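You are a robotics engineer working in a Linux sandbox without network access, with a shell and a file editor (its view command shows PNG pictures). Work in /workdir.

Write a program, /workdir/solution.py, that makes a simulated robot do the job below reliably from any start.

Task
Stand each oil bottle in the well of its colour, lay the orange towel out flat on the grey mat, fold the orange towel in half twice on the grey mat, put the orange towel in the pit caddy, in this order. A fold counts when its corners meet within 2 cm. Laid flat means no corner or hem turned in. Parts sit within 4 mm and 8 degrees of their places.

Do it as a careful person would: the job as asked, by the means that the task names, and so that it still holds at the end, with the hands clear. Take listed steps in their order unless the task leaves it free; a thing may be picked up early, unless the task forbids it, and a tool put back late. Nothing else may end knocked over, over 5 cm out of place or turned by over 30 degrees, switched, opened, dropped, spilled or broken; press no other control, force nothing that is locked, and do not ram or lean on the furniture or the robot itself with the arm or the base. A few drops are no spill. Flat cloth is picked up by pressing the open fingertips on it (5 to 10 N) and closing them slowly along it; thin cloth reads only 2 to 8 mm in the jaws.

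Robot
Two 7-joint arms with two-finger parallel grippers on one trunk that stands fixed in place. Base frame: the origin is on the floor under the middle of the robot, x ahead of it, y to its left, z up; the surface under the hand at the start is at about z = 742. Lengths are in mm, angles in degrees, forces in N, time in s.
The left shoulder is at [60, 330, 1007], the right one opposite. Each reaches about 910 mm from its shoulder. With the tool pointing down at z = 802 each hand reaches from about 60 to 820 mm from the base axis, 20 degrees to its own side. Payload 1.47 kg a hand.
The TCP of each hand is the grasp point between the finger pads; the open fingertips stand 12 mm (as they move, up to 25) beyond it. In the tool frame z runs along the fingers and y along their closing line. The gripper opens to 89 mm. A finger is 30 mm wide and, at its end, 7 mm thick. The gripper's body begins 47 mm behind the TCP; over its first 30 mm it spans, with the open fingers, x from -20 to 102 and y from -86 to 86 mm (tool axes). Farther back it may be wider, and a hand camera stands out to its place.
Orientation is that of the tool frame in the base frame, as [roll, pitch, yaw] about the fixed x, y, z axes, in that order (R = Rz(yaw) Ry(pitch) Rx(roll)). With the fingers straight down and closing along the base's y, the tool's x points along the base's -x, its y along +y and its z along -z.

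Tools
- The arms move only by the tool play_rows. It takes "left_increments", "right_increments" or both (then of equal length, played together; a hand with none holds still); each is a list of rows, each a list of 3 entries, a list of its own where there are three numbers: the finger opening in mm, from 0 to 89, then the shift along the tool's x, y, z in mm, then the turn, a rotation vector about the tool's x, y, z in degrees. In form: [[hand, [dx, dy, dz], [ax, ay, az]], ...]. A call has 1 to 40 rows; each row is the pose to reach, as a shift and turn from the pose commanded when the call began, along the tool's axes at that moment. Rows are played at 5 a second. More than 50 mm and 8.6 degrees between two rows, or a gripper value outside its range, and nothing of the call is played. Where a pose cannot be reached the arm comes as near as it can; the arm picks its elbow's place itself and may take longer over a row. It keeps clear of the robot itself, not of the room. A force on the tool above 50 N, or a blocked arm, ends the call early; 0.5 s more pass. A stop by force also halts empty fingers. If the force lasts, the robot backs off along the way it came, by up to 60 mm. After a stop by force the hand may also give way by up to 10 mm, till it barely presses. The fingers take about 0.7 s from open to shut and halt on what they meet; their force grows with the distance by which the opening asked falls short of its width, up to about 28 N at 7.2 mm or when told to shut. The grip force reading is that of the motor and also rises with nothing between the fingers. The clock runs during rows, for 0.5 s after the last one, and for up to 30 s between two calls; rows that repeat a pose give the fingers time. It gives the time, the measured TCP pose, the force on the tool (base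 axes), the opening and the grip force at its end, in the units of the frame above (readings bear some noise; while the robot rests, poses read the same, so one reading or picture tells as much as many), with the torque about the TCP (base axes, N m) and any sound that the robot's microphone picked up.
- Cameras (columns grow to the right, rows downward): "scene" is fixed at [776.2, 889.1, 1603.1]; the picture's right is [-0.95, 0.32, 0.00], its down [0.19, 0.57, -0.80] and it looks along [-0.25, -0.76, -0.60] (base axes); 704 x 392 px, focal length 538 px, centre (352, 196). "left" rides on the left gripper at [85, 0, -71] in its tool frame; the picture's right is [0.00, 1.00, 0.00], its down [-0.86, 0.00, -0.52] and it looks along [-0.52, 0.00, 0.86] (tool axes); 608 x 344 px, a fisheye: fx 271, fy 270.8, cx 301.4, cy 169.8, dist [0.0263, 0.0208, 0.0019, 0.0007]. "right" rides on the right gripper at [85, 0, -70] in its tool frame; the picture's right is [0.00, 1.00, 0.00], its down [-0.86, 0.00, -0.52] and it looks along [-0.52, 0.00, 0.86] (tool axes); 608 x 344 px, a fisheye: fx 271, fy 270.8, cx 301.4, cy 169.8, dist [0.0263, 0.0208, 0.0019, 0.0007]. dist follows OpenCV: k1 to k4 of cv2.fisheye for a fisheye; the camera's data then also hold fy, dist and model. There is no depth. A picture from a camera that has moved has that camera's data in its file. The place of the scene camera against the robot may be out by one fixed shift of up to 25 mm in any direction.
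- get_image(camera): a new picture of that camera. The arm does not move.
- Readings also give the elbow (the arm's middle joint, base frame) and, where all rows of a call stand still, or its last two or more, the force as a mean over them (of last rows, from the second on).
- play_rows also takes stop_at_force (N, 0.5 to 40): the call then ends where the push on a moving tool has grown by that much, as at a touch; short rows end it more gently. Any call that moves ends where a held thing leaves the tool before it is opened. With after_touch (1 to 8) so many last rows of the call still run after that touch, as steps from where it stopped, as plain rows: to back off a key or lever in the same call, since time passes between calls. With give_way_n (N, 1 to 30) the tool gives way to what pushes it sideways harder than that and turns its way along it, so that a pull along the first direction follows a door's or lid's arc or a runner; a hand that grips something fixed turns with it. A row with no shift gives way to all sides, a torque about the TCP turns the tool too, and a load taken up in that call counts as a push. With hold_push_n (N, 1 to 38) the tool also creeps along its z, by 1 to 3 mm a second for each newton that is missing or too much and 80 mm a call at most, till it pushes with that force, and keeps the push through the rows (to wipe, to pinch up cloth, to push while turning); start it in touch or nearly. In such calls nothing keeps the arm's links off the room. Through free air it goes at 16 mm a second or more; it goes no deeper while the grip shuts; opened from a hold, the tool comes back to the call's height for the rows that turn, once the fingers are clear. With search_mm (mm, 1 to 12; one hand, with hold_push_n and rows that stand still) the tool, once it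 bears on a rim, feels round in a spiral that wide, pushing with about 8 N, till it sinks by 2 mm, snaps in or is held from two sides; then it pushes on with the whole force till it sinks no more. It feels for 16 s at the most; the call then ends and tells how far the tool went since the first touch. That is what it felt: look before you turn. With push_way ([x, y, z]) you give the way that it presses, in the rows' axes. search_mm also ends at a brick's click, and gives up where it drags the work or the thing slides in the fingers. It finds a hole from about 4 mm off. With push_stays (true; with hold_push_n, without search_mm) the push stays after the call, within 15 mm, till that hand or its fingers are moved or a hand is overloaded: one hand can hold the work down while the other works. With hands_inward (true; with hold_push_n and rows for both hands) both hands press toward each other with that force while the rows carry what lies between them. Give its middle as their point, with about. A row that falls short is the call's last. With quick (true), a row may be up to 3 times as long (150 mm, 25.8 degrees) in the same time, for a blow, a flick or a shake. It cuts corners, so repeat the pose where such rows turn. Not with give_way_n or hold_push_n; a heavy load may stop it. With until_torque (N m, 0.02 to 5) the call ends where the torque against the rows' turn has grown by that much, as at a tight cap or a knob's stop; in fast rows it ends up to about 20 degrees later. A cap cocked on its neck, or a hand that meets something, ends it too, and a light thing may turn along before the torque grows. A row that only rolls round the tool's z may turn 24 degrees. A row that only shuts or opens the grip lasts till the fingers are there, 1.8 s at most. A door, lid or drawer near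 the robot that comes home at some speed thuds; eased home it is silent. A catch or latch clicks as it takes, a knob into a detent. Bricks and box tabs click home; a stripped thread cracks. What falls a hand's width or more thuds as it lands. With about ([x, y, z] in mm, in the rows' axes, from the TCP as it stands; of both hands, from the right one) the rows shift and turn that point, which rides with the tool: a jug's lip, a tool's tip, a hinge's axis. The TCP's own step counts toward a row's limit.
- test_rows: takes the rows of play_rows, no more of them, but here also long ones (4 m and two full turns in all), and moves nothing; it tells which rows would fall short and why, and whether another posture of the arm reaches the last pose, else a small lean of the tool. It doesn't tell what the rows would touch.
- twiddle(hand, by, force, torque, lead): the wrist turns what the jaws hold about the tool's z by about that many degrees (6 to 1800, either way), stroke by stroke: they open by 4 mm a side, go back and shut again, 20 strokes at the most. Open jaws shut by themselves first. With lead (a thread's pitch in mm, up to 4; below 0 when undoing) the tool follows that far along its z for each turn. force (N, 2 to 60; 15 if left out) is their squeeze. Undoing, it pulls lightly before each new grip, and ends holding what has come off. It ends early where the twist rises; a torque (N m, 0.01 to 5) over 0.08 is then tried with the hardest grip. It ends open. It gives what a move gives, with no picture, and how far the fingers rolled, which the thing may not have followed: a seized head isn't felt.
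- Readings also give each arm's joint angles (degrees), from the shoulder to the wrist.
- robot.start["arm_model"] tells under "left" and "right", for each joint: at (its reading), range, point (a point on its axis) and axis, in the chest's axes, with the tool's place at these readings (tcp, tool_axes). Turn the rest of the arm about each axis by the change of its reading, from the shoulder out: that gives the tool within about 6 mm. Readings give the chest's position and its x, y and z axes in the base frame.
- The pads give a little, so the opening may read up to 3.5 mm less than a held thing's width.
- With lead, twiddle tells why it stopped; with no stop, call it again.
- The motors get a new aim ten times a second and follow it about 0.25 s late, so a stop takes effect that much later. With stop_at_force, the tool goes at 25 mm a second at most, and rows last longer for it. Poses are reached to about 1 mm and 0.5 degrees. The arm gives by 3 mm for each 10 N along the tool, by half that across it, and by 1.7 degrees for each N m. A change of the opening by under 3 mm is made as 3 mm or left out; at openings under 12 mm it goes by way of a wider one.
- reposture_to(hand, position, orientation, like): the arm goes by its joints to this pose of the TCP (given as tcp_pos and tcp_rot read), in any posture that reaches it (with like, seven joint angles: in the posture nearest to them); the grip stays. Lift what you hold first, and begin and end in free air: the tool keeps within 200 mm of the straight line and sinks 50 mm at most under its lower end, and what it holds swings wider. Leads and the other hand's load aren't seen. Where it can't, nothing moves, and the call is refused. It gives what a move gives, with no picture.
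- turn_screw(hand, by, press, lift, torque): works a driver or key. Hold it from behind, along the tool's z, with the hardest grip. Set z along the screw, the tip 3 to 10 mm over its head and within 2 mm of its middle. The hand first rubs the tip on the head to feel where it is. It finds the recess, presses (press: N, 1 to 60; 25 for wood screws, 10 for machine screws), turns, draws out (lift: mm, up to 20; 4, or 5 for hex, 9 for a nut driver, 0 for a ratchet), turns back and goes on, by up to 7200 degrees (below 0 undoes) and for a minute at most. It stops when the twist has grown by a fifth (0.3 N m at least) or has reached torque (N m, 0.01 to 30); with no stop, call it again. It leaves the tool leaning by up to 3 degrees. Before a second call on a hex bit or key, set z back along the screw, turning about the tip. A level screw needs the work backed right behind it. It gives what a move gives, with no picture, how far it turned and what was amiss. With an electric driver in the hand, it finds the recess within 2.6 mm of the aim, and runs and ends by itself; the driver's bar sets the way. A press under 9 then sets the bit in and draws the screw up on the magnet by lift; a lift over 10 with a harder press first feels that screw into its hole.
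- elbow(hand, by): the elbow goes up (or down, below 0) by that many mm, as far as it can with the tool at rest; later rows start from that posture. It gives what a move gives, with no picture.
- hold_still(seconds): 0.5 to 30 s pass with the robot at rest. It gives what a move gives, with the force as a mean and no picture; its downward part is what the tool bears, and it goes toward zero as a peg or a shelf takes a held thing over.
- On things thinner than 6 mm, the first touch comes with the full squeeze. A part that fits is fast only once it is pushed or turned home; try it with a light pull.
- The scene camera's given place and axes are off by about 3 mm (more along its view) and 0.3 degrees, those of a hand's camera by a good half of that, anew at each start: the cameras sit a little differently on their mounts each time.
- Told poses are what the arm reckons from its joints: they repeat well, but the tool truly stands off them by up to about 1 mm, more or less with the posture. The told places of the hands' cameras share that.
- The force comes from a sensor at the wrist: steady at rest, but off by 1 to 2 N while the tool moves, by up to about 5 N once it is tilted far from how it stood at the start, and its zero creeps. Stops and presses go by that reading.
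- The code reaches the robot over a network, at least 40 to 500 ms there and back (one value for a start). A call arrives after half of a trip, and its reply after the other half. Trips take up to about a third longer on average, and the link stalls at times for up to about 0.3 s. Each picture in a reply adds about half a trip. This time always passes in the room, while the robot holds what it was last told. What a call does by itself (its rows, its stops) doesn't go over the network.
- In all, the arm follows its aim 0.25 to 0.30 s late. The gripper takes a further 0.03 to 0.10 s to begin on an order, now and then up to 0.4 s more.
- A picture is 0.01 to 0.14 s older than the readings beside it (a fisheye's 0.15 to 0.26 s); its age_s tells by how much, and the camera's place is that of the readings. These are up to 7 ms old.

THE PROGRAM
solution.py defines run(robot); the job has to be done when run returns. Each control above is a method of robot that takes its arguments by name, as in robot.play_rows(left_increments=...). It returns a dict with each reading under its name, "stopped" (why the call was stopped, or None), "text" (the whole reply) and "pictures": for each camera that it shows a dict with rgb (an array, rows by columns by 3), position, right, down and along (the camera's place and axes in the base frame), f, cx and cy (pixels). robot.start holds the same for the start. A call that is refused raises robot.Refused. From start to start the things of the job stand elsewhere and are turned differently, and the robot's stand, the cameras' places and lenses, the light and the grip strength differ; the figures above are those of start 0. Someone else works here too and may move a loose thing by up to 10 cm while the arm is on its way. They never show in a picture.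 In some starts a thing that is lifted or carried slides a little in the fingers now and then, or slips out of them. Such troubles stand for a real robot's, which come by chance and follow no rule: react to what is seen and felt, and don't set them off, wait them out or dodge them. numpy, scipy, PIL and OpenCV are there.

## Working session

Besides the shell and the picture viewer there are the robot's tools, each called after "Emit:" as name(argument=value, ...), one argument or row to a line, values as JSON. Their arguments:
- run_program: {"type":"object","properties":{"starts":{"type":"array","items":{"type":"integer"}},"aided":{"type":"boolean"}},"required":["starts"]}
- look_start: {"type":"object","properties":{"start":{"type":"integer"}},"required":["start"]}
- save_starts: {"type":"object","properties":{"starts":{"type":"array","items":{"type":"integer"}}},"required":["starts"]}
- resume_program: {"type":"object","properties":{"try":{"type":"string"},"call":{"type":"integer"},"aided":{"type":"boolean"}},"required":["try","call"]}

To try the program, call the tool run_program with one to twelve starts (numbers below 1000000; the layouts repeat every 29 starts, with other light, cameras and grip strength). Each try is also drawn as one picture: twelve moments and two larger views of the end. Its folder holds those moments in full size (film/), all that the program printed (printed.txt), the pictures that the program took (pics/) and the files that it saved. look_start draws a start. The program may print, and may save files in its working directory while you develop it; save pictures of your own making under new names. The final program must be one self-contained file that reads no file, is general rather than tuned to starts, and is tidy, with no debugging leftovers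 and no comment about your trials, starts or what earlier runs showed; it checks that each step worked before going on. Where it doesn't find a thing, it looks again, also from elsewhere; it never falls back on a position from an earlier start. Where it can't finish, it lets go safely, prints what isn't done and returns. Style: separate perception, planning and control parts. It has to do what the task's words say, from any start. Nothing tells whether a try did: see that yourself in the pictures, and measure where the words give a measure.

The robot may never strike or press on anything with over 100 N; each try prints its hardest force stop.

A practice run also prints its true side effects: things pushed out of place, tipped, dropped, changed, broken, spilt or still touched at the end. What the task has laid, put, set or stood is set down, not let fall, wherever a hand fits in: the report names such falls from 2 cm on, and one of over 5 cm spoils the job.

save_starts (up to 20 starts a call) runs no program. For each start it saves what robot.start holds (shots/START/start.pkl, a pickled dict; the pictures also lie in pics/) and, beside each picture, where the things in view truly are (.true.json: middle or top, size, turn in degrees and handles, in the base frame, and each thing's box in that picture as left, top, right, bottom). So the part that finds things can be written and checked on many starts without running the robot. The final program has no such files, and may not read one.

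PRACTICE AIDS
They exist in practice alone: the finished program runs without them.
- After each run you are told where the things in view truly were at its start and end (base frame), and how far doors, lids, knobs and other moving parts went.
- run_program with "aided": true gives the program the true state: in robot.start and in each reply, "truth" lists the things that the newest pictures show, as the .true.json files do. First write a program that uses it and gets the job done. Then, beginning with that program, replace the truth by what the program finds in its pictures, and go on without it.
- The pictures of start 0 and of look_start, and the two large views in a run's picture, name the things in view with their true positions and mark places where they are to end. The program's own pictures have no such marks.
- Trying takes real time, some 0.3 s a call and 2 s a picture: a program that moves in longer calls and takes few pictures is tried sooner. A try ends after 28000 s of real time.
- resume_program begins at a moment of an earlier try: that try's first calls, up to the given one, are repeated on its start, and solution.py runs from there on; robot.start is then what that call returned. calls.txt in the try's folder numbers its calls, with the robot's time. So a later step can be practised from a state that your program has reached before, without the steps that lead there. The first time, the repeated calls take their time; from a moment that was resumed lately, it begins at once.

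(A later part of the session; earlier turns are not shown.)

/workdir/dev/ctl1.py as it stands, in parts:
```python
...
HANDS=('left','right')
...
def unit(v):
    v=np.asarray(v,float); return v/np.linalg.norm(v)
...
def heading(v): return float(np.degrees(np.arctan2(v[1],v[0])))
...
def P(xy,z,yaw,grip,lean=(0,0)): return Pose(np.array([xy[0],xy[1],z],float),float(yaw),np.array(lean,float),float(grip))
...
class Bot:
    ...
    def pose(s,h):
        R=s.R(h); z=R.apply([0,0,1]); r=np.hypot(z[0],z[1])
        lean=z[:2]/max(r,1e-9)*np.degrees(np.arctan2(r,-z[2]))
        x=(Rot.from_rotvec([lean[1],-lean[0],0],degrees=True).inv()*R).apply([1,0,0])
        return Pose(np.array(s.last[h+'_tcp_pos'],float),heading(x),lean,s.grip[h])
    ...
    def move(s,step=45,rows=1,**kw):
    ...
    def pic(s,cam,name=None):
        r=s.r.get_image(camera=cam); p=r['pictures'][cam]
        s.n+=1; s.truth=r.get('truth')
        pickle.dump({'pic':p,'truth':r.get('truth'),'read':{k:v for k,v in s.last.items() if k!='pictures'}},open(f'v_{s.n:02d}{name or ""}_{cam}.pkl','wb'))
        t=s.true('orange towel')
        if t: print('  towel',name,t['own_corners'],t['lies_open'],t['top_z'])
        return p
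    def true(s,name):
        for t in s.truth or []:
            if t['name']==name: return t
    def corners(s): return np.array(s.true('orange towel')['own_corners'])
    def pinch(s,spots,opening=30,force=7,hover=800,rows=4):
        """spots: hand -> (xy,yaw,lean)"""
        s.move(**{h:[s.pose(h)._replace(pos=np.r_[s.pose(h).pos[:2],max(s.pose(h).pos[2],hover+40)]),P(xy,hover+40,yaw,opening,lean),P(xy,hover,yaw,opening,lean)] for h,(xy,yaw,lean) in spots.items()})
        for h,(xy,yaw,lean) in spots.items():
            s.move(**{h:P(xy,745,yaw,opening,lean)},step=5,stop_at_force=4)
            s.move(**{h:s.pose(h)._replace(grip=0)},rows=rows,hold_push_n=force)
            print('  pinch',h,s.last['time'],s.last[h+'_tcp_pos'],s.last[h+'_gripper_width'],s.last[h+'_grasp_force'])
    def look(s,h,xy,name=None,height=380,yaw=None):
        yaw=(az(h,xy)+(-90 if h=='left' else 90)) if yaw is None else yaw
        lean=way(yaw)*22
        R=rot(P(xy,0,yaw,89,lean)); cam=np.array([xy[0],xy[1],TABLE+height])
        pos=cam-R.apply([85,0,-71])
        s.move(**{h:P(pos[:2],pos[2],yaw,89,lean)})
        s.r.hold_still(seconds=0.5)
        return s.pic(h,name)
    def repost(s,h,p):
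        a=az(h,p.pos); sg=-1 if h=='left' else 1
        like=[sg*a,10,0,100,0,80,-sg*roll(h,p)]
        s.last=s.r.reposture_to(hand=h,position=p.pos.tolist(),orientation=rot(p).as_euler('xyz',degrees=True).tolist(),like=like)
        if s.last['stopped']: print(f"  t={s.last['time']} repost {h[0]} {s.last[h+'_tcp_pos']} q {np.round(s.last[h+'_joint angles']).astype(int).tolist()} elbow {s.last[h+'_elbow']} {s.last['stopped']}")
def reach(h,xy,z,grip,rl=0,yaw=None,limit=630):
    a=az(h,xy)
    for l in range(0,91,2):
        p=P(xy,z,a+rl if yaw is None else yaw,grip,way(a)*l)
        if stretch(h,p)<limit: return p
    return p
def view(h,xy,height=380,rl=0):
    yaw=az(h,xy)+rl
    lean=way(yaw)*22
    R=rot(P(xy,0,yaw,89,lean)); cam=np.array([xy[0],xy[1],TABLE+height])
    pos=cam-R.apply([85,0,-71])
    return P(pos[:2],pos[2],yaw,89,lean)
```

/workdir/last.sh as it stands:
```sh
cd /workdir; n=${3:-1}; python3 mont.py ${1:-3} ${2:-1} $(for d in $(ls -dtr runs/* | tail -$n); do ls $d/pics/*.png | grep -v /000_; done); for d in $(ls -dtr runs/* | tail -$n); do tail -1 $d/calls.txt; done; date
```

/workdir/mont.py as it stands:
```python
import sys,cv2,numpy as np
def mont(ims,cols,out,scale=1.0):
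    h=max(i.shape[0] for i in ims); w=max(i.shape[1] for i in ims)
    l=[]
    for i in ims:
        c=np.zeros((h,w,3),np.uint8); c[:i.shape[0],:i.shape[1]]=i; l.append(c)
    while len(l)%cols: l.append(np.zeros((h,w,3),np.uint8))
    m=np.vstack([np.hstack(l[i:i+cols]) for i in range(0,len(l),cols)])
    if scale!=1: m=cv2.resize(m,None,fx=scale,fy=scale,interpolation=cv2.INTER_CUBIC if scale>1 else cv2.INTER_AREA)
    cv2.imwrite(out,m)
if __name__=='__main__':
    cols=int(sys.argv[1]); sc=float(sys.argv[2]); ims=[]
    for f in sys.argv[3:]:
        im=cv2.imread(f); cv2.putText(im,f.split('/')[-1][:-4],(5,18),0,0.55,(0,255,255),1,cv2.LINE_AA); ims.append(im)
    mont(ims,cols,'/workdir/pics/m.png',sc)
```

View /workdir/pics/m.png

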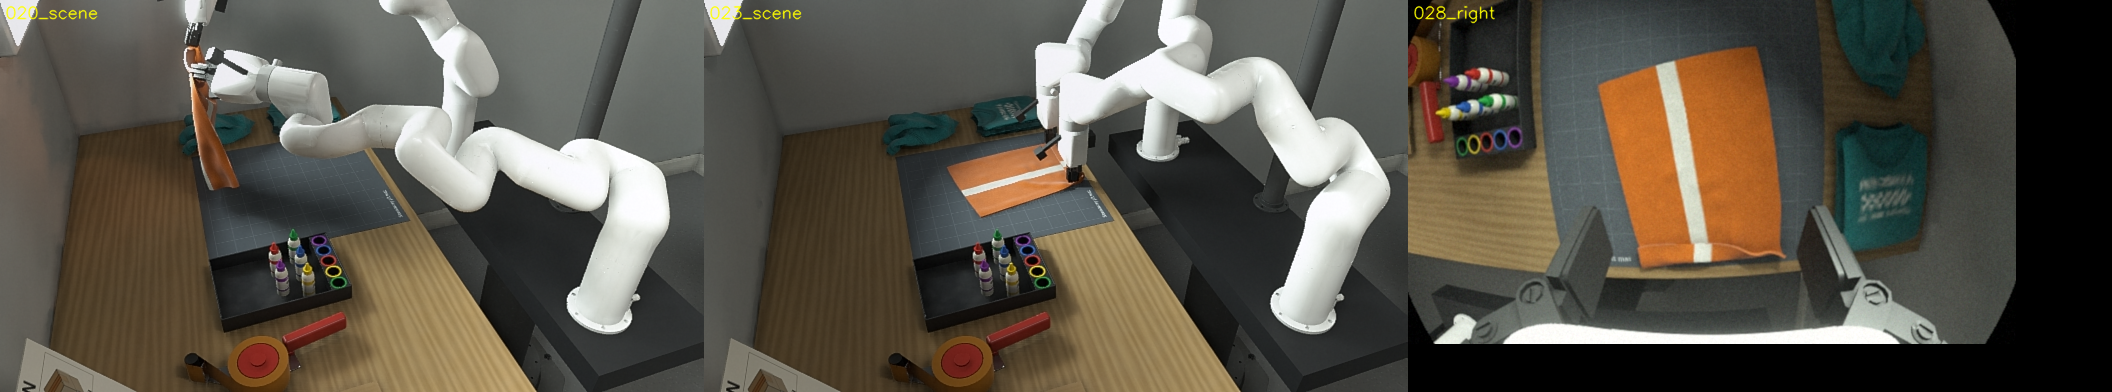

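```bash
cd /workdir; cat > dev/e5.py <<'E'
def run(robot):
    b=Bot(robot)
    b.pic('right')
    c=b.corners(); m=np.array([565,-305,741])
    # second pass from the far corners, left hand leaning
    def two(x,y,z,w,yaw=0): return dict(left=reach('left',(x,y+w/2),z,0,yaw=yaw),right=reach('right',(x,y-w/2),z,0,yaw=yaw))
    u=unit(c[1][:2]-c[0][:2]); v=unit(c[2][:2]-c[1][:2])
    pl=c[1][:2]-u*14+v*12; pr=c[0][:2]+u*14+v*12
    L=reach('left',pl,768,30); print(L)
    b.move(left=L._replace(pos=L.pos+[0,0,170]),right=P(pr,940,0,30))
    b.pinch({'left':(pl,L.yaw,L.lean),'right':(pr,0,(0,0))},hover=800,opening=30)
    b.pic('left','grip');b.pic('right','grip')
    x0=m[0]-247+40; y=m[1]-20
    b.move(**two(560,-300,900,200,-20),step=30)
    b.move(**two(480,-300,1140,200,-20),step=30)
    b.move(**two(x0+380,y,1140,200,-20),step=30)
    b.move(**two(x0+380,y,1140,330,-20),step=3,stop_at_force=3)
    w=b.last['left_tcp_pos'][1]-b.last['right_tcp_pos'][1]; print('width',w)
    w-=4
    robot.hold_still(seconds=1)
    b.pic('scene','hang')
    path=[two(x0+x,y,z,w,-20) for x,z in [(300,1050),(200,960),(100,865),(20,785),(0,772)]]
    b.move(left=[p['left'] for p in path],right=[p['right'] for p in path],step=20)
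    b.pic('scene','laid')
    b.move(left=b.pose('left')._replace(grip=40),right=b.pose('right')._replace(grip=40),rows=3)
    b.move(**{h:b.pose(h)._replace(pos=b.pose(h).pos+[-10,0,120]) for h in HANDS})
    b.move(left=reach('left',(400,300),1000,89),right=view('right',(x0+170,y),420))
    b.pic('right','laid')
E
cat dev/ctl1.py dev/e5.py > solution.py
```

```text
(no output)
```

Emit:
resume_program(
  try="007_start0",
  call=20,
  aided=true,
)

```text
start 0: the program ran to its end; ended at 117 s after 21 calls; force stops 0; side effects: none; picture: runs/008_start0/film.png
truly, at the start (base frame, mm): pit caddy middle [676.0, 47.0, 760.0], turned -89.0 degrees; green capped oil middle [625.0, -11.0, 791.0], turned -89.0 degrees; yellow capped oil middle [622.0, 101.0, 791.0], turned -89.0 degrees; red capped oil middle [674.0, 19.0, 791.0], turned -89.0 degrees; blue capped oil middle [624.0, 45.0, 791.0], turned -89.0 degrees; purple capped oil middle [673.0, 75.0, 791.0], turned -89.0 degrees; orange towel middle [386.0, 120.0, 760.0], its own corners [[385.0, 91.0, 743.0], [489.0, 131.0, 750.0], [405.0, 220.0, 757.0], [407.0, 7.0, 743.0]], 27% lying open; grey mat top [565.0, -305.0, 741.0], turned 90.0 degrees; pit caddy top [696.0, 47.0, 744.0], turned 91.0 degrees; brown spares carton right bottom flap middle [599.0, 415.0, 744.0], turned to -0.0 degrees (shut 90.0, open 0.0); red tape gun middle [724.0, 252.0, 769.0], turned 10.0 degrees
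truly, at the end (base frame, mm): pit caddy middle [676.0, 47.0, 760.0], turned -89.0 degrees; green capped oil middle [625.0, -11.0, 791.0], turned -89.0 degrees; yellow capped oil middle [622.0, 101.0, 791.0], turned -89.0 degrees; red capped oil middle [674.0, 19.0, 791.0], turned -89.0 degrees; blue capped oil middle [624.0, 45.0, 791.0], turned -89.0 degrees; purple capped oil middle [673.0, 75.0, 791.0], turned -89.0 degrees; orange towel middle [479.0, -315.0, 746.0], its own corners [[371.0, -429.0, 763.0], [359.0, -198.0, 752.0], [653.0, -180.0, 744.0], [664.0, -438.0, 744.0]], 89% lying open; grey mat top [565.0, -305.0, 741.0], turned 90.0 degrees; pit caddy top [696.0, 47.0, 744.0], turned 91.0 degrees; brown spares carton right bottom flap middle [599.0, 415.0, 744.0], turned to -0.0 degrees (shut 90.0, open 0.0); brown spares carton back bottom flap middle [595.0, 445.0, 751.0], turned to 0.0 degrees (shut 90.0, open 0.0); brown spares carton right wall middle [682.0, 415.0, 744.0], turned to 2.0 degrees (shut 90.0, open 0.0); brown spares carton back wall middle [682.0, 445.0, 751.0], turned to 178.0 degrees (shut 90.0, open 0.0); red tape gun middle [724.0, 252.0, 769.0], turned 10.0 degrees; brown spares carton front bottom flap middle [595.0, 585.0, 742.0], turned to 0.0 degrees (shut 90.0, open 0.0); folded club t-shirt middle [445.0, -655.0, 771.0], turned -89.0 degrees
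truly, parts that move: brown spares carton right bottom flap turns from 90 (shut) to 0 (open) degrees: -0 at the start, -0 to -0 on the way, -0 at the end; brown spares carton back bottom flap turns from 90 (shut) to 0 (open) degrees: 0 at the start, 0 to 0 on the way, 0 at the end; brown spares carton right wall turns from 90 (shut) to 0 (open) degrees: 2 at the start, 2 to 2 on the way, 2 at the end; brown spares carton back wall turns from 90 (shut) to 0 (open) degrees: 178 at the start, 178 to 178 on the way, 178 at the end; brown spares carton front bottom flap turns from 90 (shut) to 0 (open) degrees: 0 at the start, 0 to 0 on the way, 0 at the end; brown spares carton left bottom flap turns from 90 (shut) to 0 (open) degrees: 0 at the start, 0 to 0 on the way, 0 at the end; brown spares carton back top flap turns from 90 (shut) to 0 (open) degrees: 0 at the start, 0 to 0 on the way, 0 at the end
  towel None [[678.0, -435.0, 744.0], [634.0, -181.0, 744.0], [362.0, -227.0, 759.0], [341.0, -471.0, 773.0]] 0.88 773.0
Pose(pos=array([ 624.55761736, -196.79555436,  768.        ]), yaw=-43.01829136534808, lean=array([ 13.16044692, -12.28017251]), grip=30.0)
  pinch left 78.5 [626.3, -200.9, 772.9] 5.2 2.9
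  pinch right 87.8 [665.3, -421.4, 770.4] 5.2 3.4
  towel grip [[680.0, -422.0, 744.0], [628.0, -194.0, 743.0], [364.0, -224.0, 755.0], [348.0, -472.0, 773.0]] 0.88 773.0
  towel grip [[680.0, -422.0, 744.0], [628.0, -194.0, 743.0], [364.0, -224.0, 755.0], [348.0, -472.0, 773.0]] 0.88 773.0
width 250.7
  towel hang [[759.0, -445.0, 1112.0], [758.0, -213.0, 1103.0], [692.0, -206.0, 774.0], [696.0, -458.0, 773.0]] 0.16 1122.0
  t=107.7 l [ 358.7 -204.8  778.8] err [ 0.7 -3.2  6.8] 0.9d F [0.2, -9.9, 1.1] w 2.5/28.0 roll 41 q [68, 40, -9, 92, 8, 47, 36] 
  towel laid [[371.0, -437.0, 748.0], [350.0, -195.0, 750.0], [653.0, -180.0, 744.0], [666.0, -438.0, 744.0]] 0.87 766.0
  t=112.6 l [ 348.2 -204.2  892.8] err [-2.6  3.8 -9.8] 2.6d F [-0.7, 0.5, -0.7] w 39.2/0.2 roll 42 q [69, 31, -9, 87, 5, 63, 39] 
  towel laid [[371.0, -429.0, 763.0], [359.0, -198.0, 752.0], [653.0, -180.0, 744.0], [664.0, -438.0, 744.0]] 0.89 764.0
```

```bash
bash /workdir/last.sh; ls /workdir/runs /workdir/runs/008*/pics
```

```text
41 116.6 s get_image
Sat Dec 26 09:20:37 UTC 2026
/workdir/runs:
003_start0
004_start20
005_start20
006_start0
006_start9
007_start0
008_start0

/workdir/runs/008_start0/pics:
029_right.json
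029_right.png
030_right.json
030_right.png
040_left.json
040_left.png
041_right.json
041_right.png
049_scene.json
049_scene.png
052_scene.json
052_scene.png
057_right.json
057_right.png
```

View /workdir/pics/m.png

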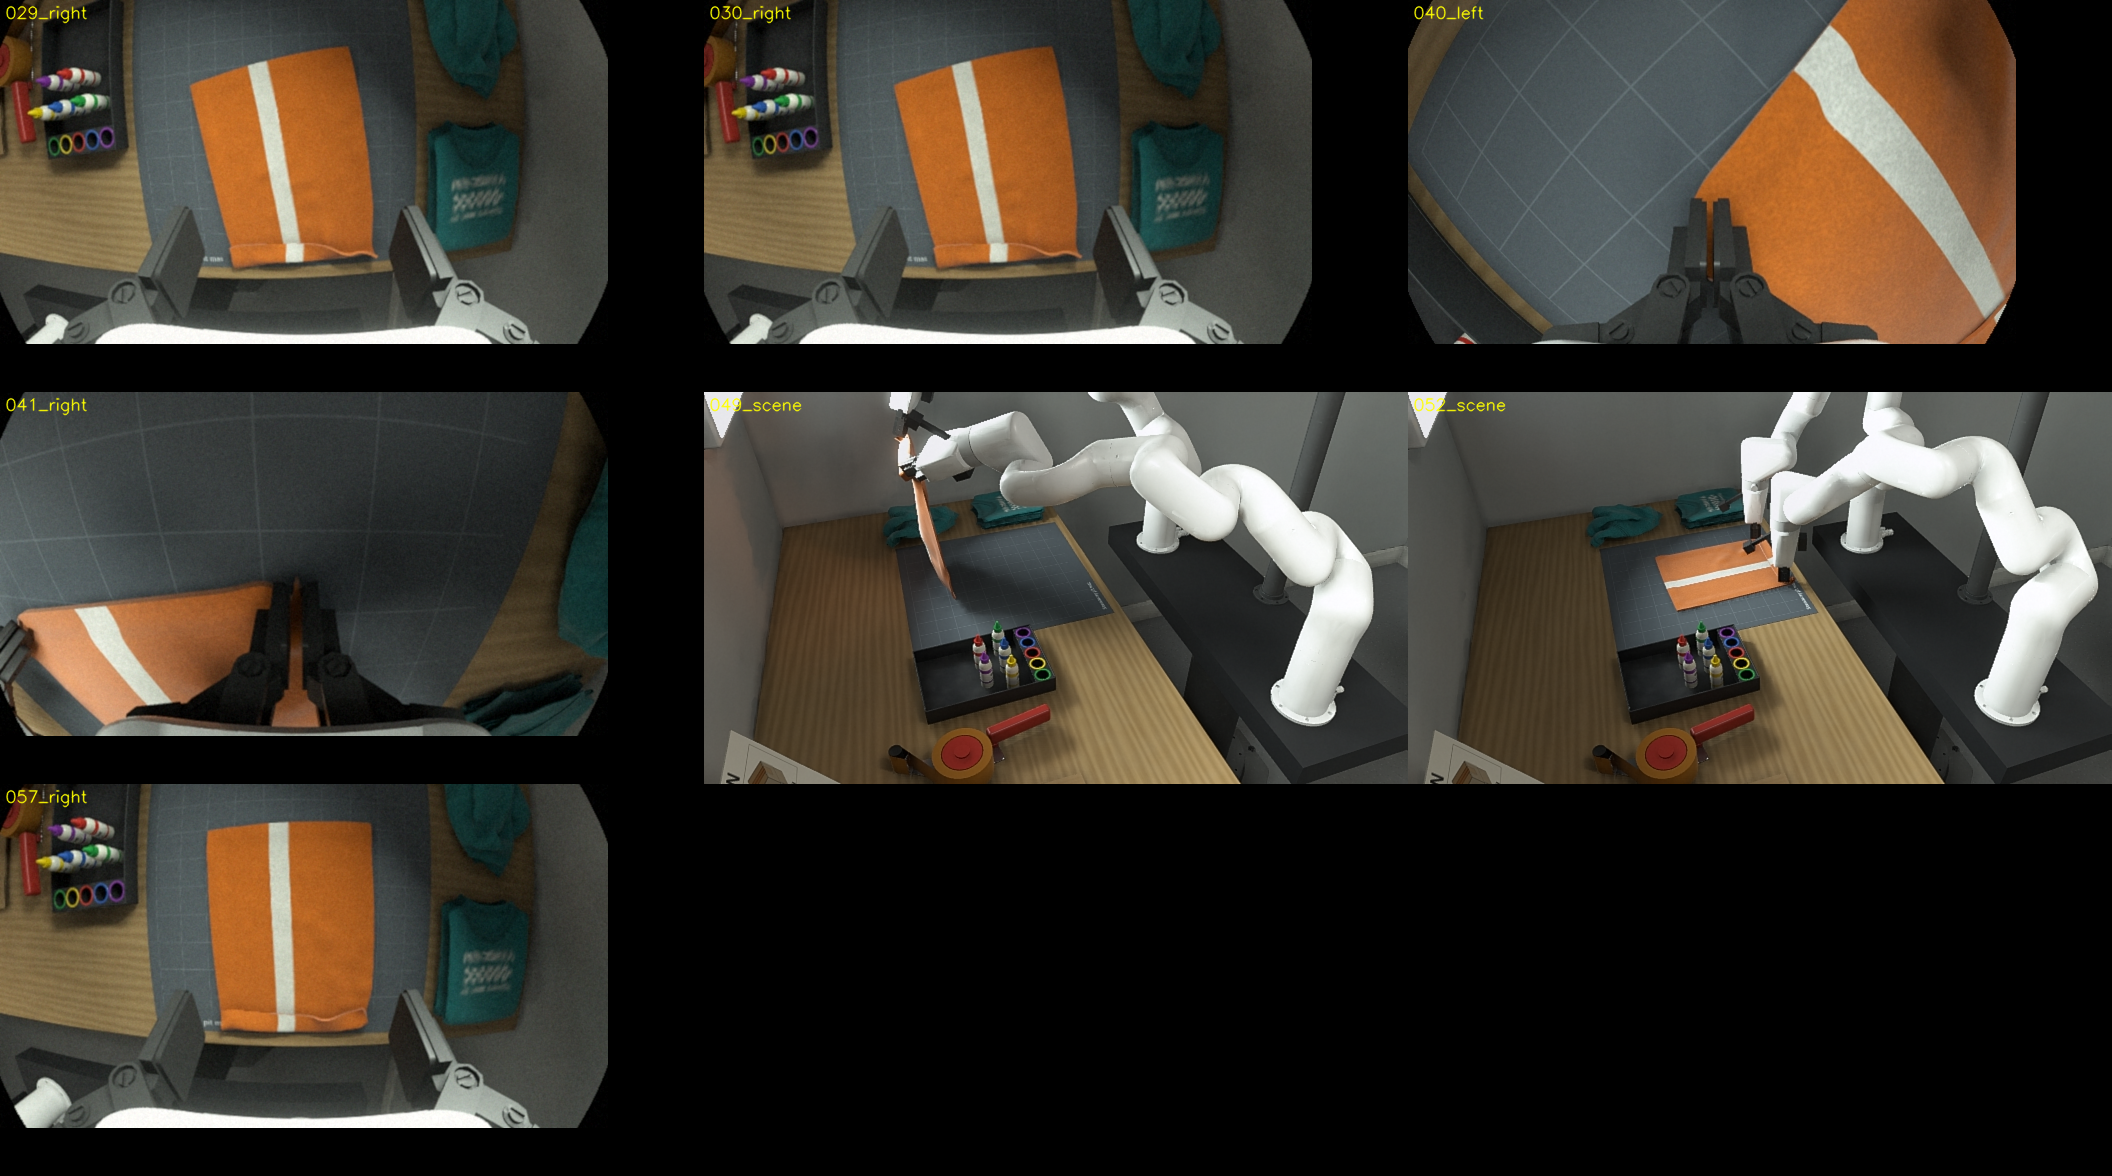

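```bash
cd /workdir; python3 - <<'E'
s=open('dev/ctl1.py').read()
s=s.replace("""            print('  pinch',h,s.last['time'],s.last[h+'_tcp_pos'],s.last[h+'_gripper_width'],s.last[h+'_grasp_force'])
""","""            a=(s.last['time'],s.last[h+'_tcp_pos'],s.last[h+'_gripper_width'],s.last[h+'_grasp_force'])
            s.move(**{h:[s.pose(h)._replace(pos=s.pose(h).pos+[0,0,4])]*3})
            print('  pinch',h,*a,'->',s.last['time'],s.last[h+'_gripper_width'],s.last[h+'_grasp_force'])
""")
s+='''
def two(x,y,z,w,yl=0,yr=0): return dict(left=reach('left',(x,y+w/2),z,0,yaw=yl),right=reach('right',(x,y-w/2),z,0,yaw=yr))
def both(b,path,**kw): b.move(left=[p['left'] for p in path],right=[p['right'] for p in path],**kw)
def grips(b): return [(b.last[h+'_gripper_width'],b.last[h+'_grasp_force']) for h in HANDS]
def release(b,hands=HANDS,back=(0,0,120),opening=40):
    b.move(**{h:b.pose(h)._replace(grip=opening) for h in hands},rows=3)
    b.move(**{h:b.pose(h)._replace(pos=b.pose(h).pos+back) for h in hands},step=25)
'''
open('dev/ctl1.py','w').write(s)
E
cat > dev/e6.py <<'E'
def run(robot):
    b=Bot(robot)
    c=b.corners(); m=np.array(b.true('grey mat')['top'])
    b.repost('left',reach('left',(400,300),1000,89))
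    b.repost('right',reach('right',(400,-200),1000,89))
    u=unit(c[2][:2]-c[3][:2])
    pl=c[2][:2]-u*8+[-8,0]; pr=c[3][:2]+u*8+[-8,0]
    b.move(left=reach('left',pl,900,50,yaw=0))
    b.pinch({'left':(pl,0,(0,0)),'right':(pr,0,(0,0))},hover=830,opening=40)
    mid=(pl+pr)/2
    b.move(**two(mid[0],mid[1],1140,200))
    x0=m[0]-247+40; y=m[1]+20
    b.move(**two(x0-20,y,1140,215))
    robot.hold_still(seconds=1)
    both(b,[two(x0+x,y,z,215) for x,z in [(100,1030),(220,910),(240,830),(240,790)]],step=20)
    release(b)
    b.move(left=reach('left',(400,300),1000,89),right=view('right',(x0+150,y),420))
    b.pic('right','rough')
    c=b.corners()
    l,r=(0,1) if c[0][1]>c[1][1] else (1,0)
    u=unit(c[l][:2]-c[r][:2]); v=np.array([u[1],-u[0]]); yaw=heading(v)
    pl=c[l][:2]-u*22+v*12; pr=c[r][:2]+u*22+v*12
    b.move(left=P(pl,940,yaw,30),right=P(pr,940,yaw,30))
    b.pinch({'left':(pl,yaw,(0,0)),'right':(pr,yaw,(0,0))},hover=790,opening=30)
    b.pic('left','grip');b.pic('right','grip')
    b.move(**two(x0+150,y,1140,180),step=30)
    b.move(**two(x0+420,y,1140,180),step=30)
    b.move(**two(x0+420,y,1140,330),step=2,stop_at_force=1.5)
    w=b.last['left_tcp_pos'][1]-b.last['right_tcp_pos'][1]; print('width',w,grips(b))
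    w-=6
    robot.hold_still(seconds=1)
    b.pic('scene','hang')
    both(b,[two(x0+x,y,z,w) for x,z in [(300,1030),(200,935),(100,845),(20,782),(0,773)]],step=20)
    b.pic('scene','laid'); print(grips(b))
    release(b)
    b.move(left=reach('left',(400,300),1000,89),right=view('right',(x0+170,y),420))
    b.pic('right','laid')
E
cat dev/ctl1.py dev/e6.py > solution.py
```

```text
(no output)
```

Emit:
run_program(
  starts=[0],
  aided=true,
)

```text
start 0: the program ran to its end; ended at 104 s after 39 calls; force stops 0; side effects: none; picture: runs/009_start0/film.png
truly, at the start (base frame, mm): pit caddy middle [676.0, 47.0, 760.0], turned -89.0 degrees; green capped oil middle [625.0, -11.0, 791.0], turned -89.0 degrees; yellow capped oil middle [622.0, 101.0, 791.0], turned -89.0 degrees; red capped oil middle [674.0, 19.0, 791.0], turned -89.0 degrees; blue capped oil middle [624.0, 45.0, 791.0], turned -89.0 degrees; purple capped oil middle [673.0, 75.0, 791.0], turned -89.0 degrees; orange towel middle [386.0, 120.0, 760.0], its own corners [[385.0, 91.0, 743.0], [489.0, 131.0, 750.0], [405.0, 220.0, 757.0], [407.0, 7.0, 743.0]], 27% lying open; grey mat top [565.0, -305.0, 741.0], turned 90.0 degrees; pit caddy top [696.0, 47.0, 744.0], turned 91.0 degrees; brown spares carton right bottom flap middle [599.0, 415.0, 744.0], turned to -0.0 degrees (shut 90.0, open 0.0); red tape gun middle [724.0, 252.0, 769.0], turned 10.0 degrees
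truly, at the end (base frame, mm): pit caddy middle [676.0, 47.0, 760.0], turned -89.0 degrees; green capped oil middle [625.0, -11.0, 791.0], turned -89.0 degrees; yellow capped oil middle [622.0, 101.0, 791.0], turned -89.0 degrees; red capped oil middle [674.0, 19.0, 791.0], turned -89.0 degrees; blue capped oil middle [624.0, 45.0, 791.0], turned -89.0 degrees; purple capped oil middle [673.0, 75.0, 791.0], turned -89.0 degrees; orange towel middle [566.0, -416.0, 751.0], its own corners [[337.0, -423.0, 746.0], [481.0, -421.0, 744.0], [766.0, -327.0, 744.0], [619.0, -472.0, 744.0]], 57% lying open; grey mat top [565.0, -305.0, 741.0], turned 90.0 degrees; pit caddy top [696.0, 47.0, 744.0], turned 91.0 degrees; brown spares carton right bottom flap middle [599.0, 415.0, 744.0], turned to -0.0 degrees (shut 90.0, open 0.0); brown spares carton back bottom flap middle [595.0, 445.0, 751.0], turned to 0.0 degrees (shut 90.0, open 0.0); brown spares carton right wall middle [682.0, 415.0, 744.0], turned to 2.0 degrees (shut 90.0, open 0.0); brown spares carton back wall middle [682.0, 445.0, 751.0], turned to 178.0 degrees (shut 90.0, open 0.0); red tape gun middle [724.0, 252.0, 769.0], turned 10.0 degrees
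truly, parts that move: brown spares carton right bottom flap turns from 90 (shut) to 0 (open) degrees: -0 at the start, -0 to -0 on the way, -0 at the end; brown spares carton back bottom flap turns from 90 (shut) to 0 (open) degrees: 0 at the start, 0 to 0 on the way, 0 at the end; brown spares carton right wall turns from 90 (shut) to 0 (open) degrees: 2 at the start, 2 to 2 on the way, 2 at the end; brown spares carton back wall turns from 90 (shut) to 0 (open) degrees: 178 at the start, 178 to 178 on the way, 178 at the end; brown spares carton front bottom flap turns from 90 (shut) to 0 (open) degrees: 0 at the start, 0 to 0 on the way, 0 at the end; brown spares carton back top flap turns from 90 (shut) to 0 (open) degrees: 0 at the start, 0 to 0 on the way, 0 at the end
  pinch left 17.5 [400.2, 210.4, 775.0] 5.2 16.4 -> 18.8 4.5 27.6
  pinch right 25.4 [400.0, 16.3, 768.2] 3.2 27.3 -> 26.6 3.2 28.2
  towel rough [[358.0, -322.0, 745.0], [464.0, -88.0, 745.0], [627.0, -150.0, 745.0], [614.0, -404.0, 746.0]] 0.61 773.0
  pinch left 62.0 [466.5, -113.6, 770.0] 6.0 3.5 -> 63.3 0.0 18.7
  pinch right 72.2 [379.6, -307.1, 770.6] 6.8 3.2 -> 73.5 6.5 3.5
  towel grip [[362.0, -302.0, 744.0], [462.0, -92.0, 744.0], [627.0, -150.0, 745.0], [614.0, -404.0, 746.0]] 0.6 772.0
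  towel grip [[362.0, -302.0, 744.0], [462.0, -92.0, 744.0], [627.0, -150.0, 745.0], [614.0, -404.0, 746.0]] 0.6 772.0
width 280.1 [(0.0, 19.2), (4.0, 27.5)]
  towel hang [[778.0, -428.0, 1107.0], [788.0, -463.0, 901.0], [813.0, -323.0, 745.0], [777.0, -481.0, 807.0]] 0.15 1134.0
  towel laid [[344.0, -424.0, 746.0], [483.0, -424.0, 744.0], [766.0, -325.0, 744.0], [625.0, -472.0, 744.0]] 0.56 770.0
[(0.0, 19.7), (4.0, 28.2)]
  towel laid [[337.0, -423.0, 746.0], [481.0, -421.0, 744.0], [766.0, -327.0, 744.0], [619.0, -472.0, 744.0]] 0.57 771.0
```

```bash
bash /workdir/last.sh
```

```text
39 103.7 s get_image
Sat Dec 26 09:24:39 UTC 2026
```

View /workdir/pics/m.png

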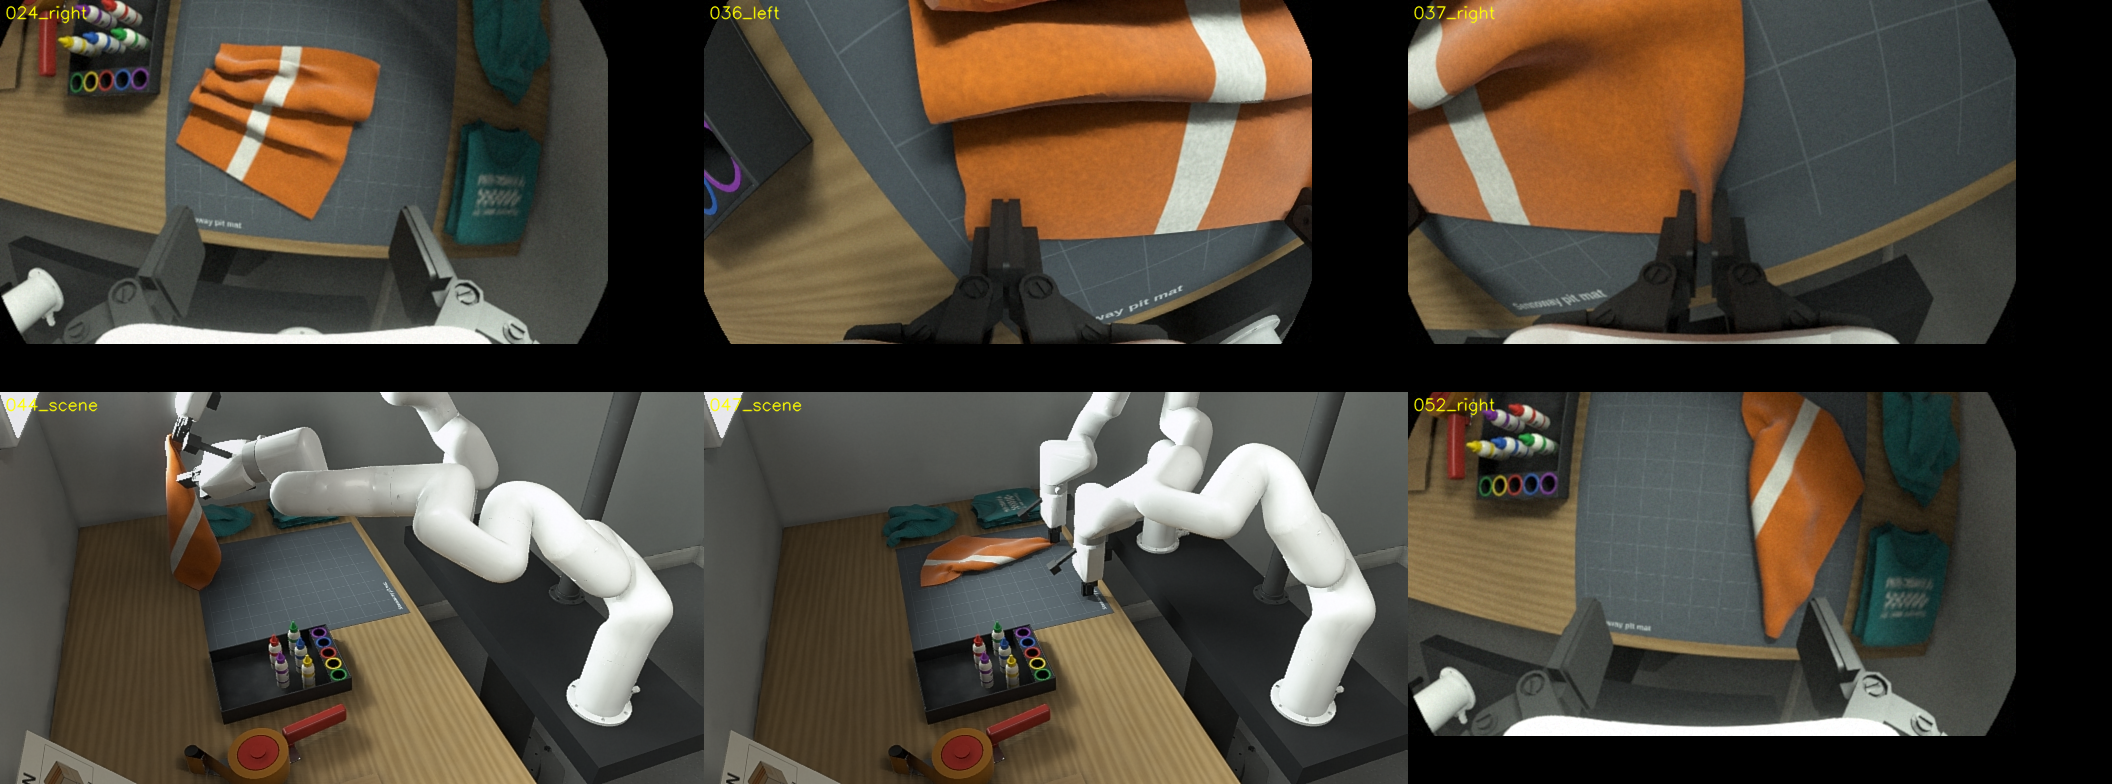

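```bash
cd /workdir; grep -n "get_image" runs/009_start0/calls.txt | head -3; cat > dev/e7.py <<'E'
def trial(b,h,xy,yaw,opening,force,rows,mode,lean=(0,0)):
    b.move(**{h:[P(xy,830,yaw,opening,lean),P(xy,785,yaw,opening,lean)]})
    b.move(**{h:P(xy,745,yaw,opening,lean)},step=5,stop_at_force=3)
    t0=b.last['time']; z0=b.last[h+'_tcp_pos'][2]
    if mode=='hold':
        b.move(**{h:b.pose(h)._replace(grip=0)},rows=rows,hold_push_n=force)
    elif mode=='hold2':
        b.move(**{h:b.pose(h)},rows=3,hold_push_n=force)
        b.move(**{h:b.pose(h)._replace(grip=0)},rows=rows)
    log=[z0,b.last[h+'_tcp_pos'][2],b.last[h+'_force'][2],round(b.last['time']-t0,1),grips(b)[HANDS.index(h)]]
    b.r.hold_still(seconds=1); 
    b.last=b.r.hold_still(seconds=.5); log.append(grips(b)[HANDS.index(h)])
    b.move(**{h:b.pose(h)._replace(pos=b.pose(h).pos+[0,0,30])},step=10); log.append(grips(b)[HANDS.index(h)])
    b.pic(h)
    print(h,opening,force,rows,mode,log)
    b.move(**{h:P(xy,771,yaw,0,lean)},step=10)
    release(b,[h],(0,0,50),opening)
def run(robot):
    b=Bot(robot)
    b.pic('right')
    for h,k,op,f,rows,mode,din in [('left',1,30,7,1,'hold',22),('left',1,45,7,4,'hold',30),('left',1,45,7,12,'hold',30),('left',1,30,10,12,'hold',22),('left',1,40,7,8,'hold2',28),('left',1,40,7,4,'hold',10),
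                                   ('right',0,45,7,1,'hold',30),('right',0,30,5,10,'hold',22),('right',0,60,7,6,'hold',40)]:
        c=b.corners()
        u=unit(c[1-k][:2]-c[k][:2]); v=np.array([u[1],-u[0]])*(1 if k==0 else -1); yaw=heading(v)
        xy=c[k][:2]+u*din+v*12
        if b.pose(h).pos[2]>900:
            if h=='right': b.move(left=reach('left',(400,300),1000,89))
            else: b.move(right=reach('right',(400,-450),1000,89))
            b.move(**{h:P(xy,940,yaw,op)})
        trial(b,h,xy,yaw,op,f,rows,mode)
        b.truth=b.r.get_image(camera='scene')['truth']
E
cat dev/ctl1.py dev/e7.py > solution.py; sed -i "s/        if t: print('  towel'/        if t and name: print('  towel'/" dev/ctl1.py; cat dev/ctl1.py dev/e7.py > solution.py
```

```text
18:18 47.6 s get_image
27:27 73.7 s get_image
28:28 74.0 s get_image
```

Emit:
resume_program(
  try="009_start0",
  call=18,
  aided=true,
)

```text
start 0: the program ran to its end; ended at 208 s after 105 calls; force stops 0; side effects: none; picture: runs/010_start0/film.png
truly, at the start (base frame, mm): pit caddy middle [676.0, 47.0, 760.0], turned -89.0 degrees; green capped oil middle [625.0, -11.0, 791.0], turned -89.0 degrees; yellow capped oil middle [622.0, 101.0, 791.0], turned -89.0 degrees; red capped oil middle [674.0, 19.0, 791.0], turned -89.0 degrees; blue capped oil middle [624.0, 45.0, 791.0], turned -89.0 degrees; purple capped oil middle [673.0, 75.0, 791.0], turned -89.0 degrees; orange towel middle [386.0, 120.0, 760.0], its own corners [[385.0, 91.0, 743.0], [489.0, 131.0, 750.0], [405.0, 220.0, 757.0], [407.0, 7.0, 743.0]], 27% lying open; grey mat top [565.0, -305.0, 741.0], turned 90.0 degrees; pit caddy top [696.0, 47.0, 744.0], turned 91.0 degrees; brown spares carton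 right bottom flap middle [599.0, 415.0, 744.0], turned to -0.0 degrees (shut 90.0, open 0.0); red tape gun middle [724.0, 252.0, 769.0], turned 10.0 degrees
truly, at the end (base frame, mm): pit caddy middle [676.0, 47.0, 760.0], turned -89.0 degrees; green capped oil middle [625.0, -11.0, 791.0], turned -89.0 degrees; yellow capped oil middle [622.0, 101.0, 791.0], turned -89.0 degrees; red capped oil middle [674.0, 19.0, 791.0], turned -89.0 degrees; blue capped oil middle [624.0, 45.0, 791.0], turned -89.0 degrees; purple capped oil middle [673.0, 75.0, 791.0], turned -89.0 degrees; orange towel middle [513.0, -244.0, 749.0], its own corners [[337.0, -302.0, 745.0], [396.0, -93.0, 749.0], [636.0, -153.0, 745.0], [604.0, -404.0, 746.0]], 69% lying open; grey mat top [565.0, -305.0, 741.0], turned 90.0 degrees; pit caddy top [696.0, 47.0, 744.0], turned 91.0 degrees; brown spares carton back bottom flap middle [595.0, 445.0, 751.0], turned to 0.0 degrees (shut 90.0, open 0.0); folded club t-shirt middle [455.0, -650.0, 750.0], turned -91.0 degrees; folded club t-shirt middle [445.0, -655.0, 771.0], turned -89.0 degrees; red tape gun middle [724.0, 252.0, 769.0], turned 10.0 degrees
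truly, parts that move: brown spares carton right bottom flap turns from 90 (shut) to 0 (open) degrees: -0 at the start, -0 to -0 on the way, -0 at the end; brown spares carton back bottom flap turns from 90 (shut) to 0 (open) degrees: 0 at the start, 0 to 0 on the way, 0 at the end; brown spares carton right wall turns from 90 (shut) to 0 (open) degrees: 2 at the start, 2 to 2 on the way, 2 at the end; brown spares carton back wall turns from 90 (shut) to 0 (open) degrees: 178 at the start, 178 to 178 on the way, 178 at the end; brown spares carton front bottom flap turns from 90 (shut) to 0 (open) degrees: 0 at the start, 0 to 0 on the way, 0 at the end; brown spares carton back top flap turns from 90 (shut) to 0 (open) degrees: 0 at the start, 0 to 0 on the way, 0 at the end
left 30 7 1 hold [770.8, 770.7, 6.8, 1.5, (8.5, 18.7), (8.5, 18.8), (8.5, 17.7)]
left 45 7 4 hold [769.6, 769.7, 6.9, 2.9, (4.5, 27.8), (4.5, 28.0), (4.5, 27.7)]
left 45 7 12 hold [769.5, 769.7, 7.7, 4.1, (4.5, 28.1), (4.5, 27.6), (4.5, 27.8)]
  t=119.0 l [ 459.6 -100.1  793. ] err [-1.6  0.7 -6.6] 0.0d F [-0.2, 0.3, -0.7] w 0.0/23.1 roll 23 q [21, 39, 31, 98, -25, 50, 38] stopped in row 3 (left hand): the held thing left the tool; the comman
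left 30 10 12 hold [770.7, 769.6, 11.3, 13.5, (3.2, 3.5), (3.2, 3.8), (0.0, 23.1)]
left 40 7 8 hold2 [770.0, 769.6, 7.0, 5.0, (4.5, 28.0), (4.5, 27.7), (4.5, 28.0)]
left 40 7 4 hold [769.7, 769.8, 7.1, 3.5, (4.5, 28.0), (4.5, 27.6), (4.5, 28.0)]
right 45 7 1 hold [769.5, 770.0, 6.7, 2.3, (4.5, 27.7), (4.5, 27.7), (4.5, 27.9)]
right 30 5 10 hold [771.0, 771.4, 5.6, 3.3, (8.0, 20.8), (7.5, 20.1), (3.5, 9.3)]
right 60 7 6 hold [767.0, 770.5, 7.5, 3.1, (6.8, 16.2), (6.8, 15.9), (6.0, 15.0)]
```

```bash
cd /workdir; d=$(ls -dtr runs/* | tail -1); python3 mont.py 3 0.8 $(ls $d/pics/*.png | grep -v scene | tail -9)
```

```text
(no output)
```

View /workdir/pics/m.png

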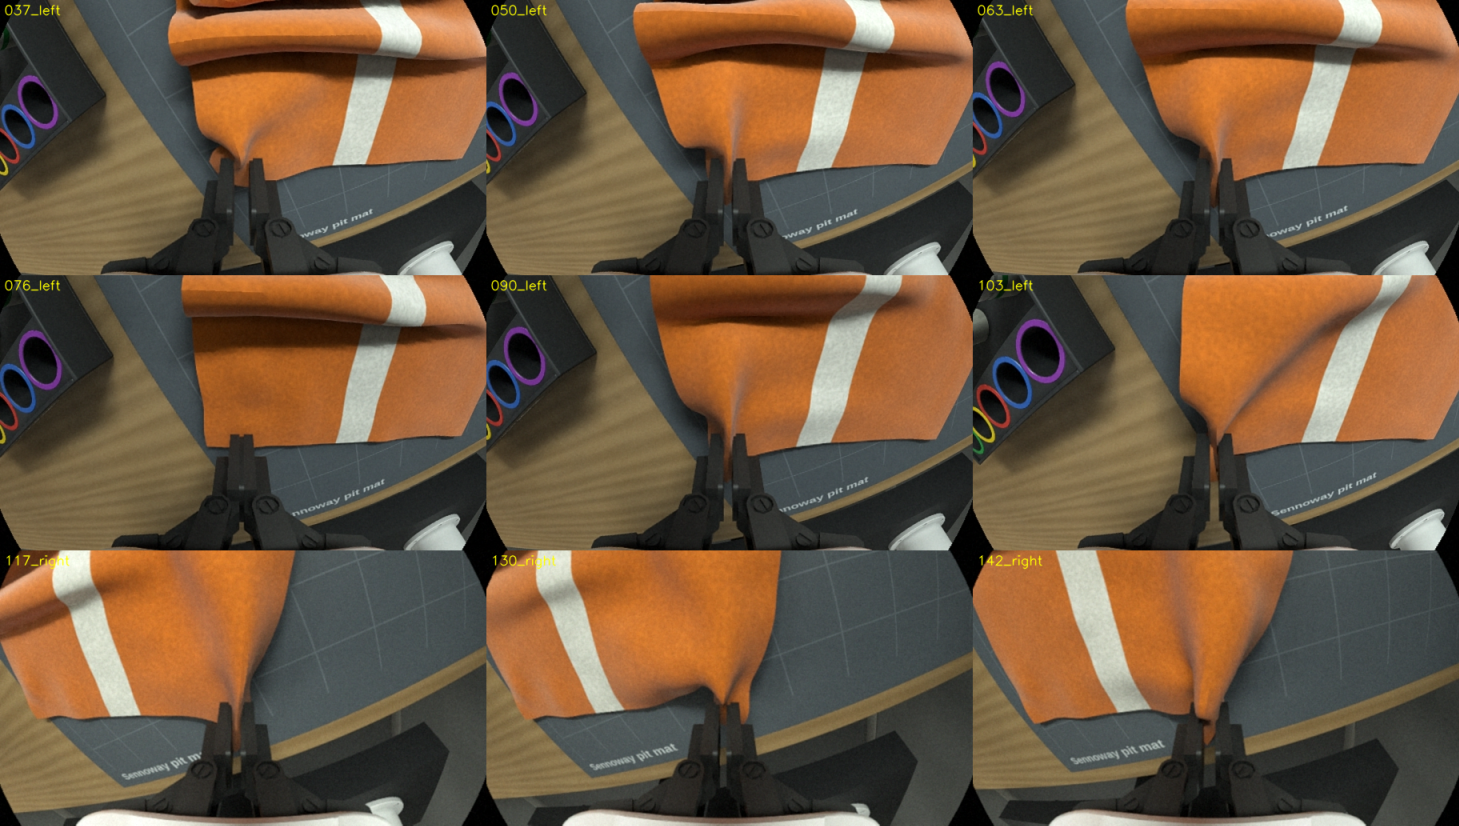

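```bash
cd /workdir; python3 - <<'E'
s=open('dev/ctl1.py').read()
a=s.index("            a=(s.last['time']"); b=s.index("    def look(")
s=s[:a]+"            print('  pinch',h,s.last['time'],s.last[h+'_tcp_pos'][2],s.last[h+'_gripper_width'],s.last[h+'_grasp_force'])\n"+s[b:]
s=s.replace("stop_at_force=4","stop_at_force=3").replace("opening=30,force","opening=44,force")
open('dev/ctl1.py','w').write(s)
E
cat > dev/e8.py <<'E'
def run(robot):
    b=Bot(robot)
    b.pic('right'); m=np.array([565,-305,741]); x0=m[0]-247+50; y=m[1]+20
    c=b.corners()
    l,r=(0,1) if c[0][1]>c[1][1] else (1,0)
    u=unit(c[l][:2]-c[r][:2]); v=np.array([u[1],-u[0]]); yaw=heading(v)
    pl=c[l][:2]-u*12+v*12; pr=c[r][:2]+u*12+v*12
    b.move(left=P(pl,940,yaw,44),right=P(pr,940,yaw,44))
    b.pinch({'left':(pl,yaw,(0,0)),'right':(pr,yaw,(0,0))},hover=790)
    b.move(**two(x0+100,y,1140,190),step=30)
    b.move(**two(x0+100,y,1140,330),step=2,stop_at_force=1.5)
    w=b.last['left_tcp_pos'][1]-b.last['right_tcp_pos'][1]; print('width',w,grips(b))
    w-=8
    b.move(**two(x0+400,y,1135,w),step=30)
    robot.hold_still(seconds=1)
    b.pic('scene','hang')
    both(b,[two(x0+x,y,z,w) for x,z in [(300,1030),(200,935),(100,845),(20,782),(0,773)]],step=20)
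    b.pic('right','laid'); print(grips(b))
    release(b,opening=44)
    b.move(left=reach('left',(400,300),1000,89),right=view('right',(x0+150,y),400))
    b.pic('right','laid')
E
cat dev/ctl1.py dev/e8.py > solution.py
```

```text
(no output)
```

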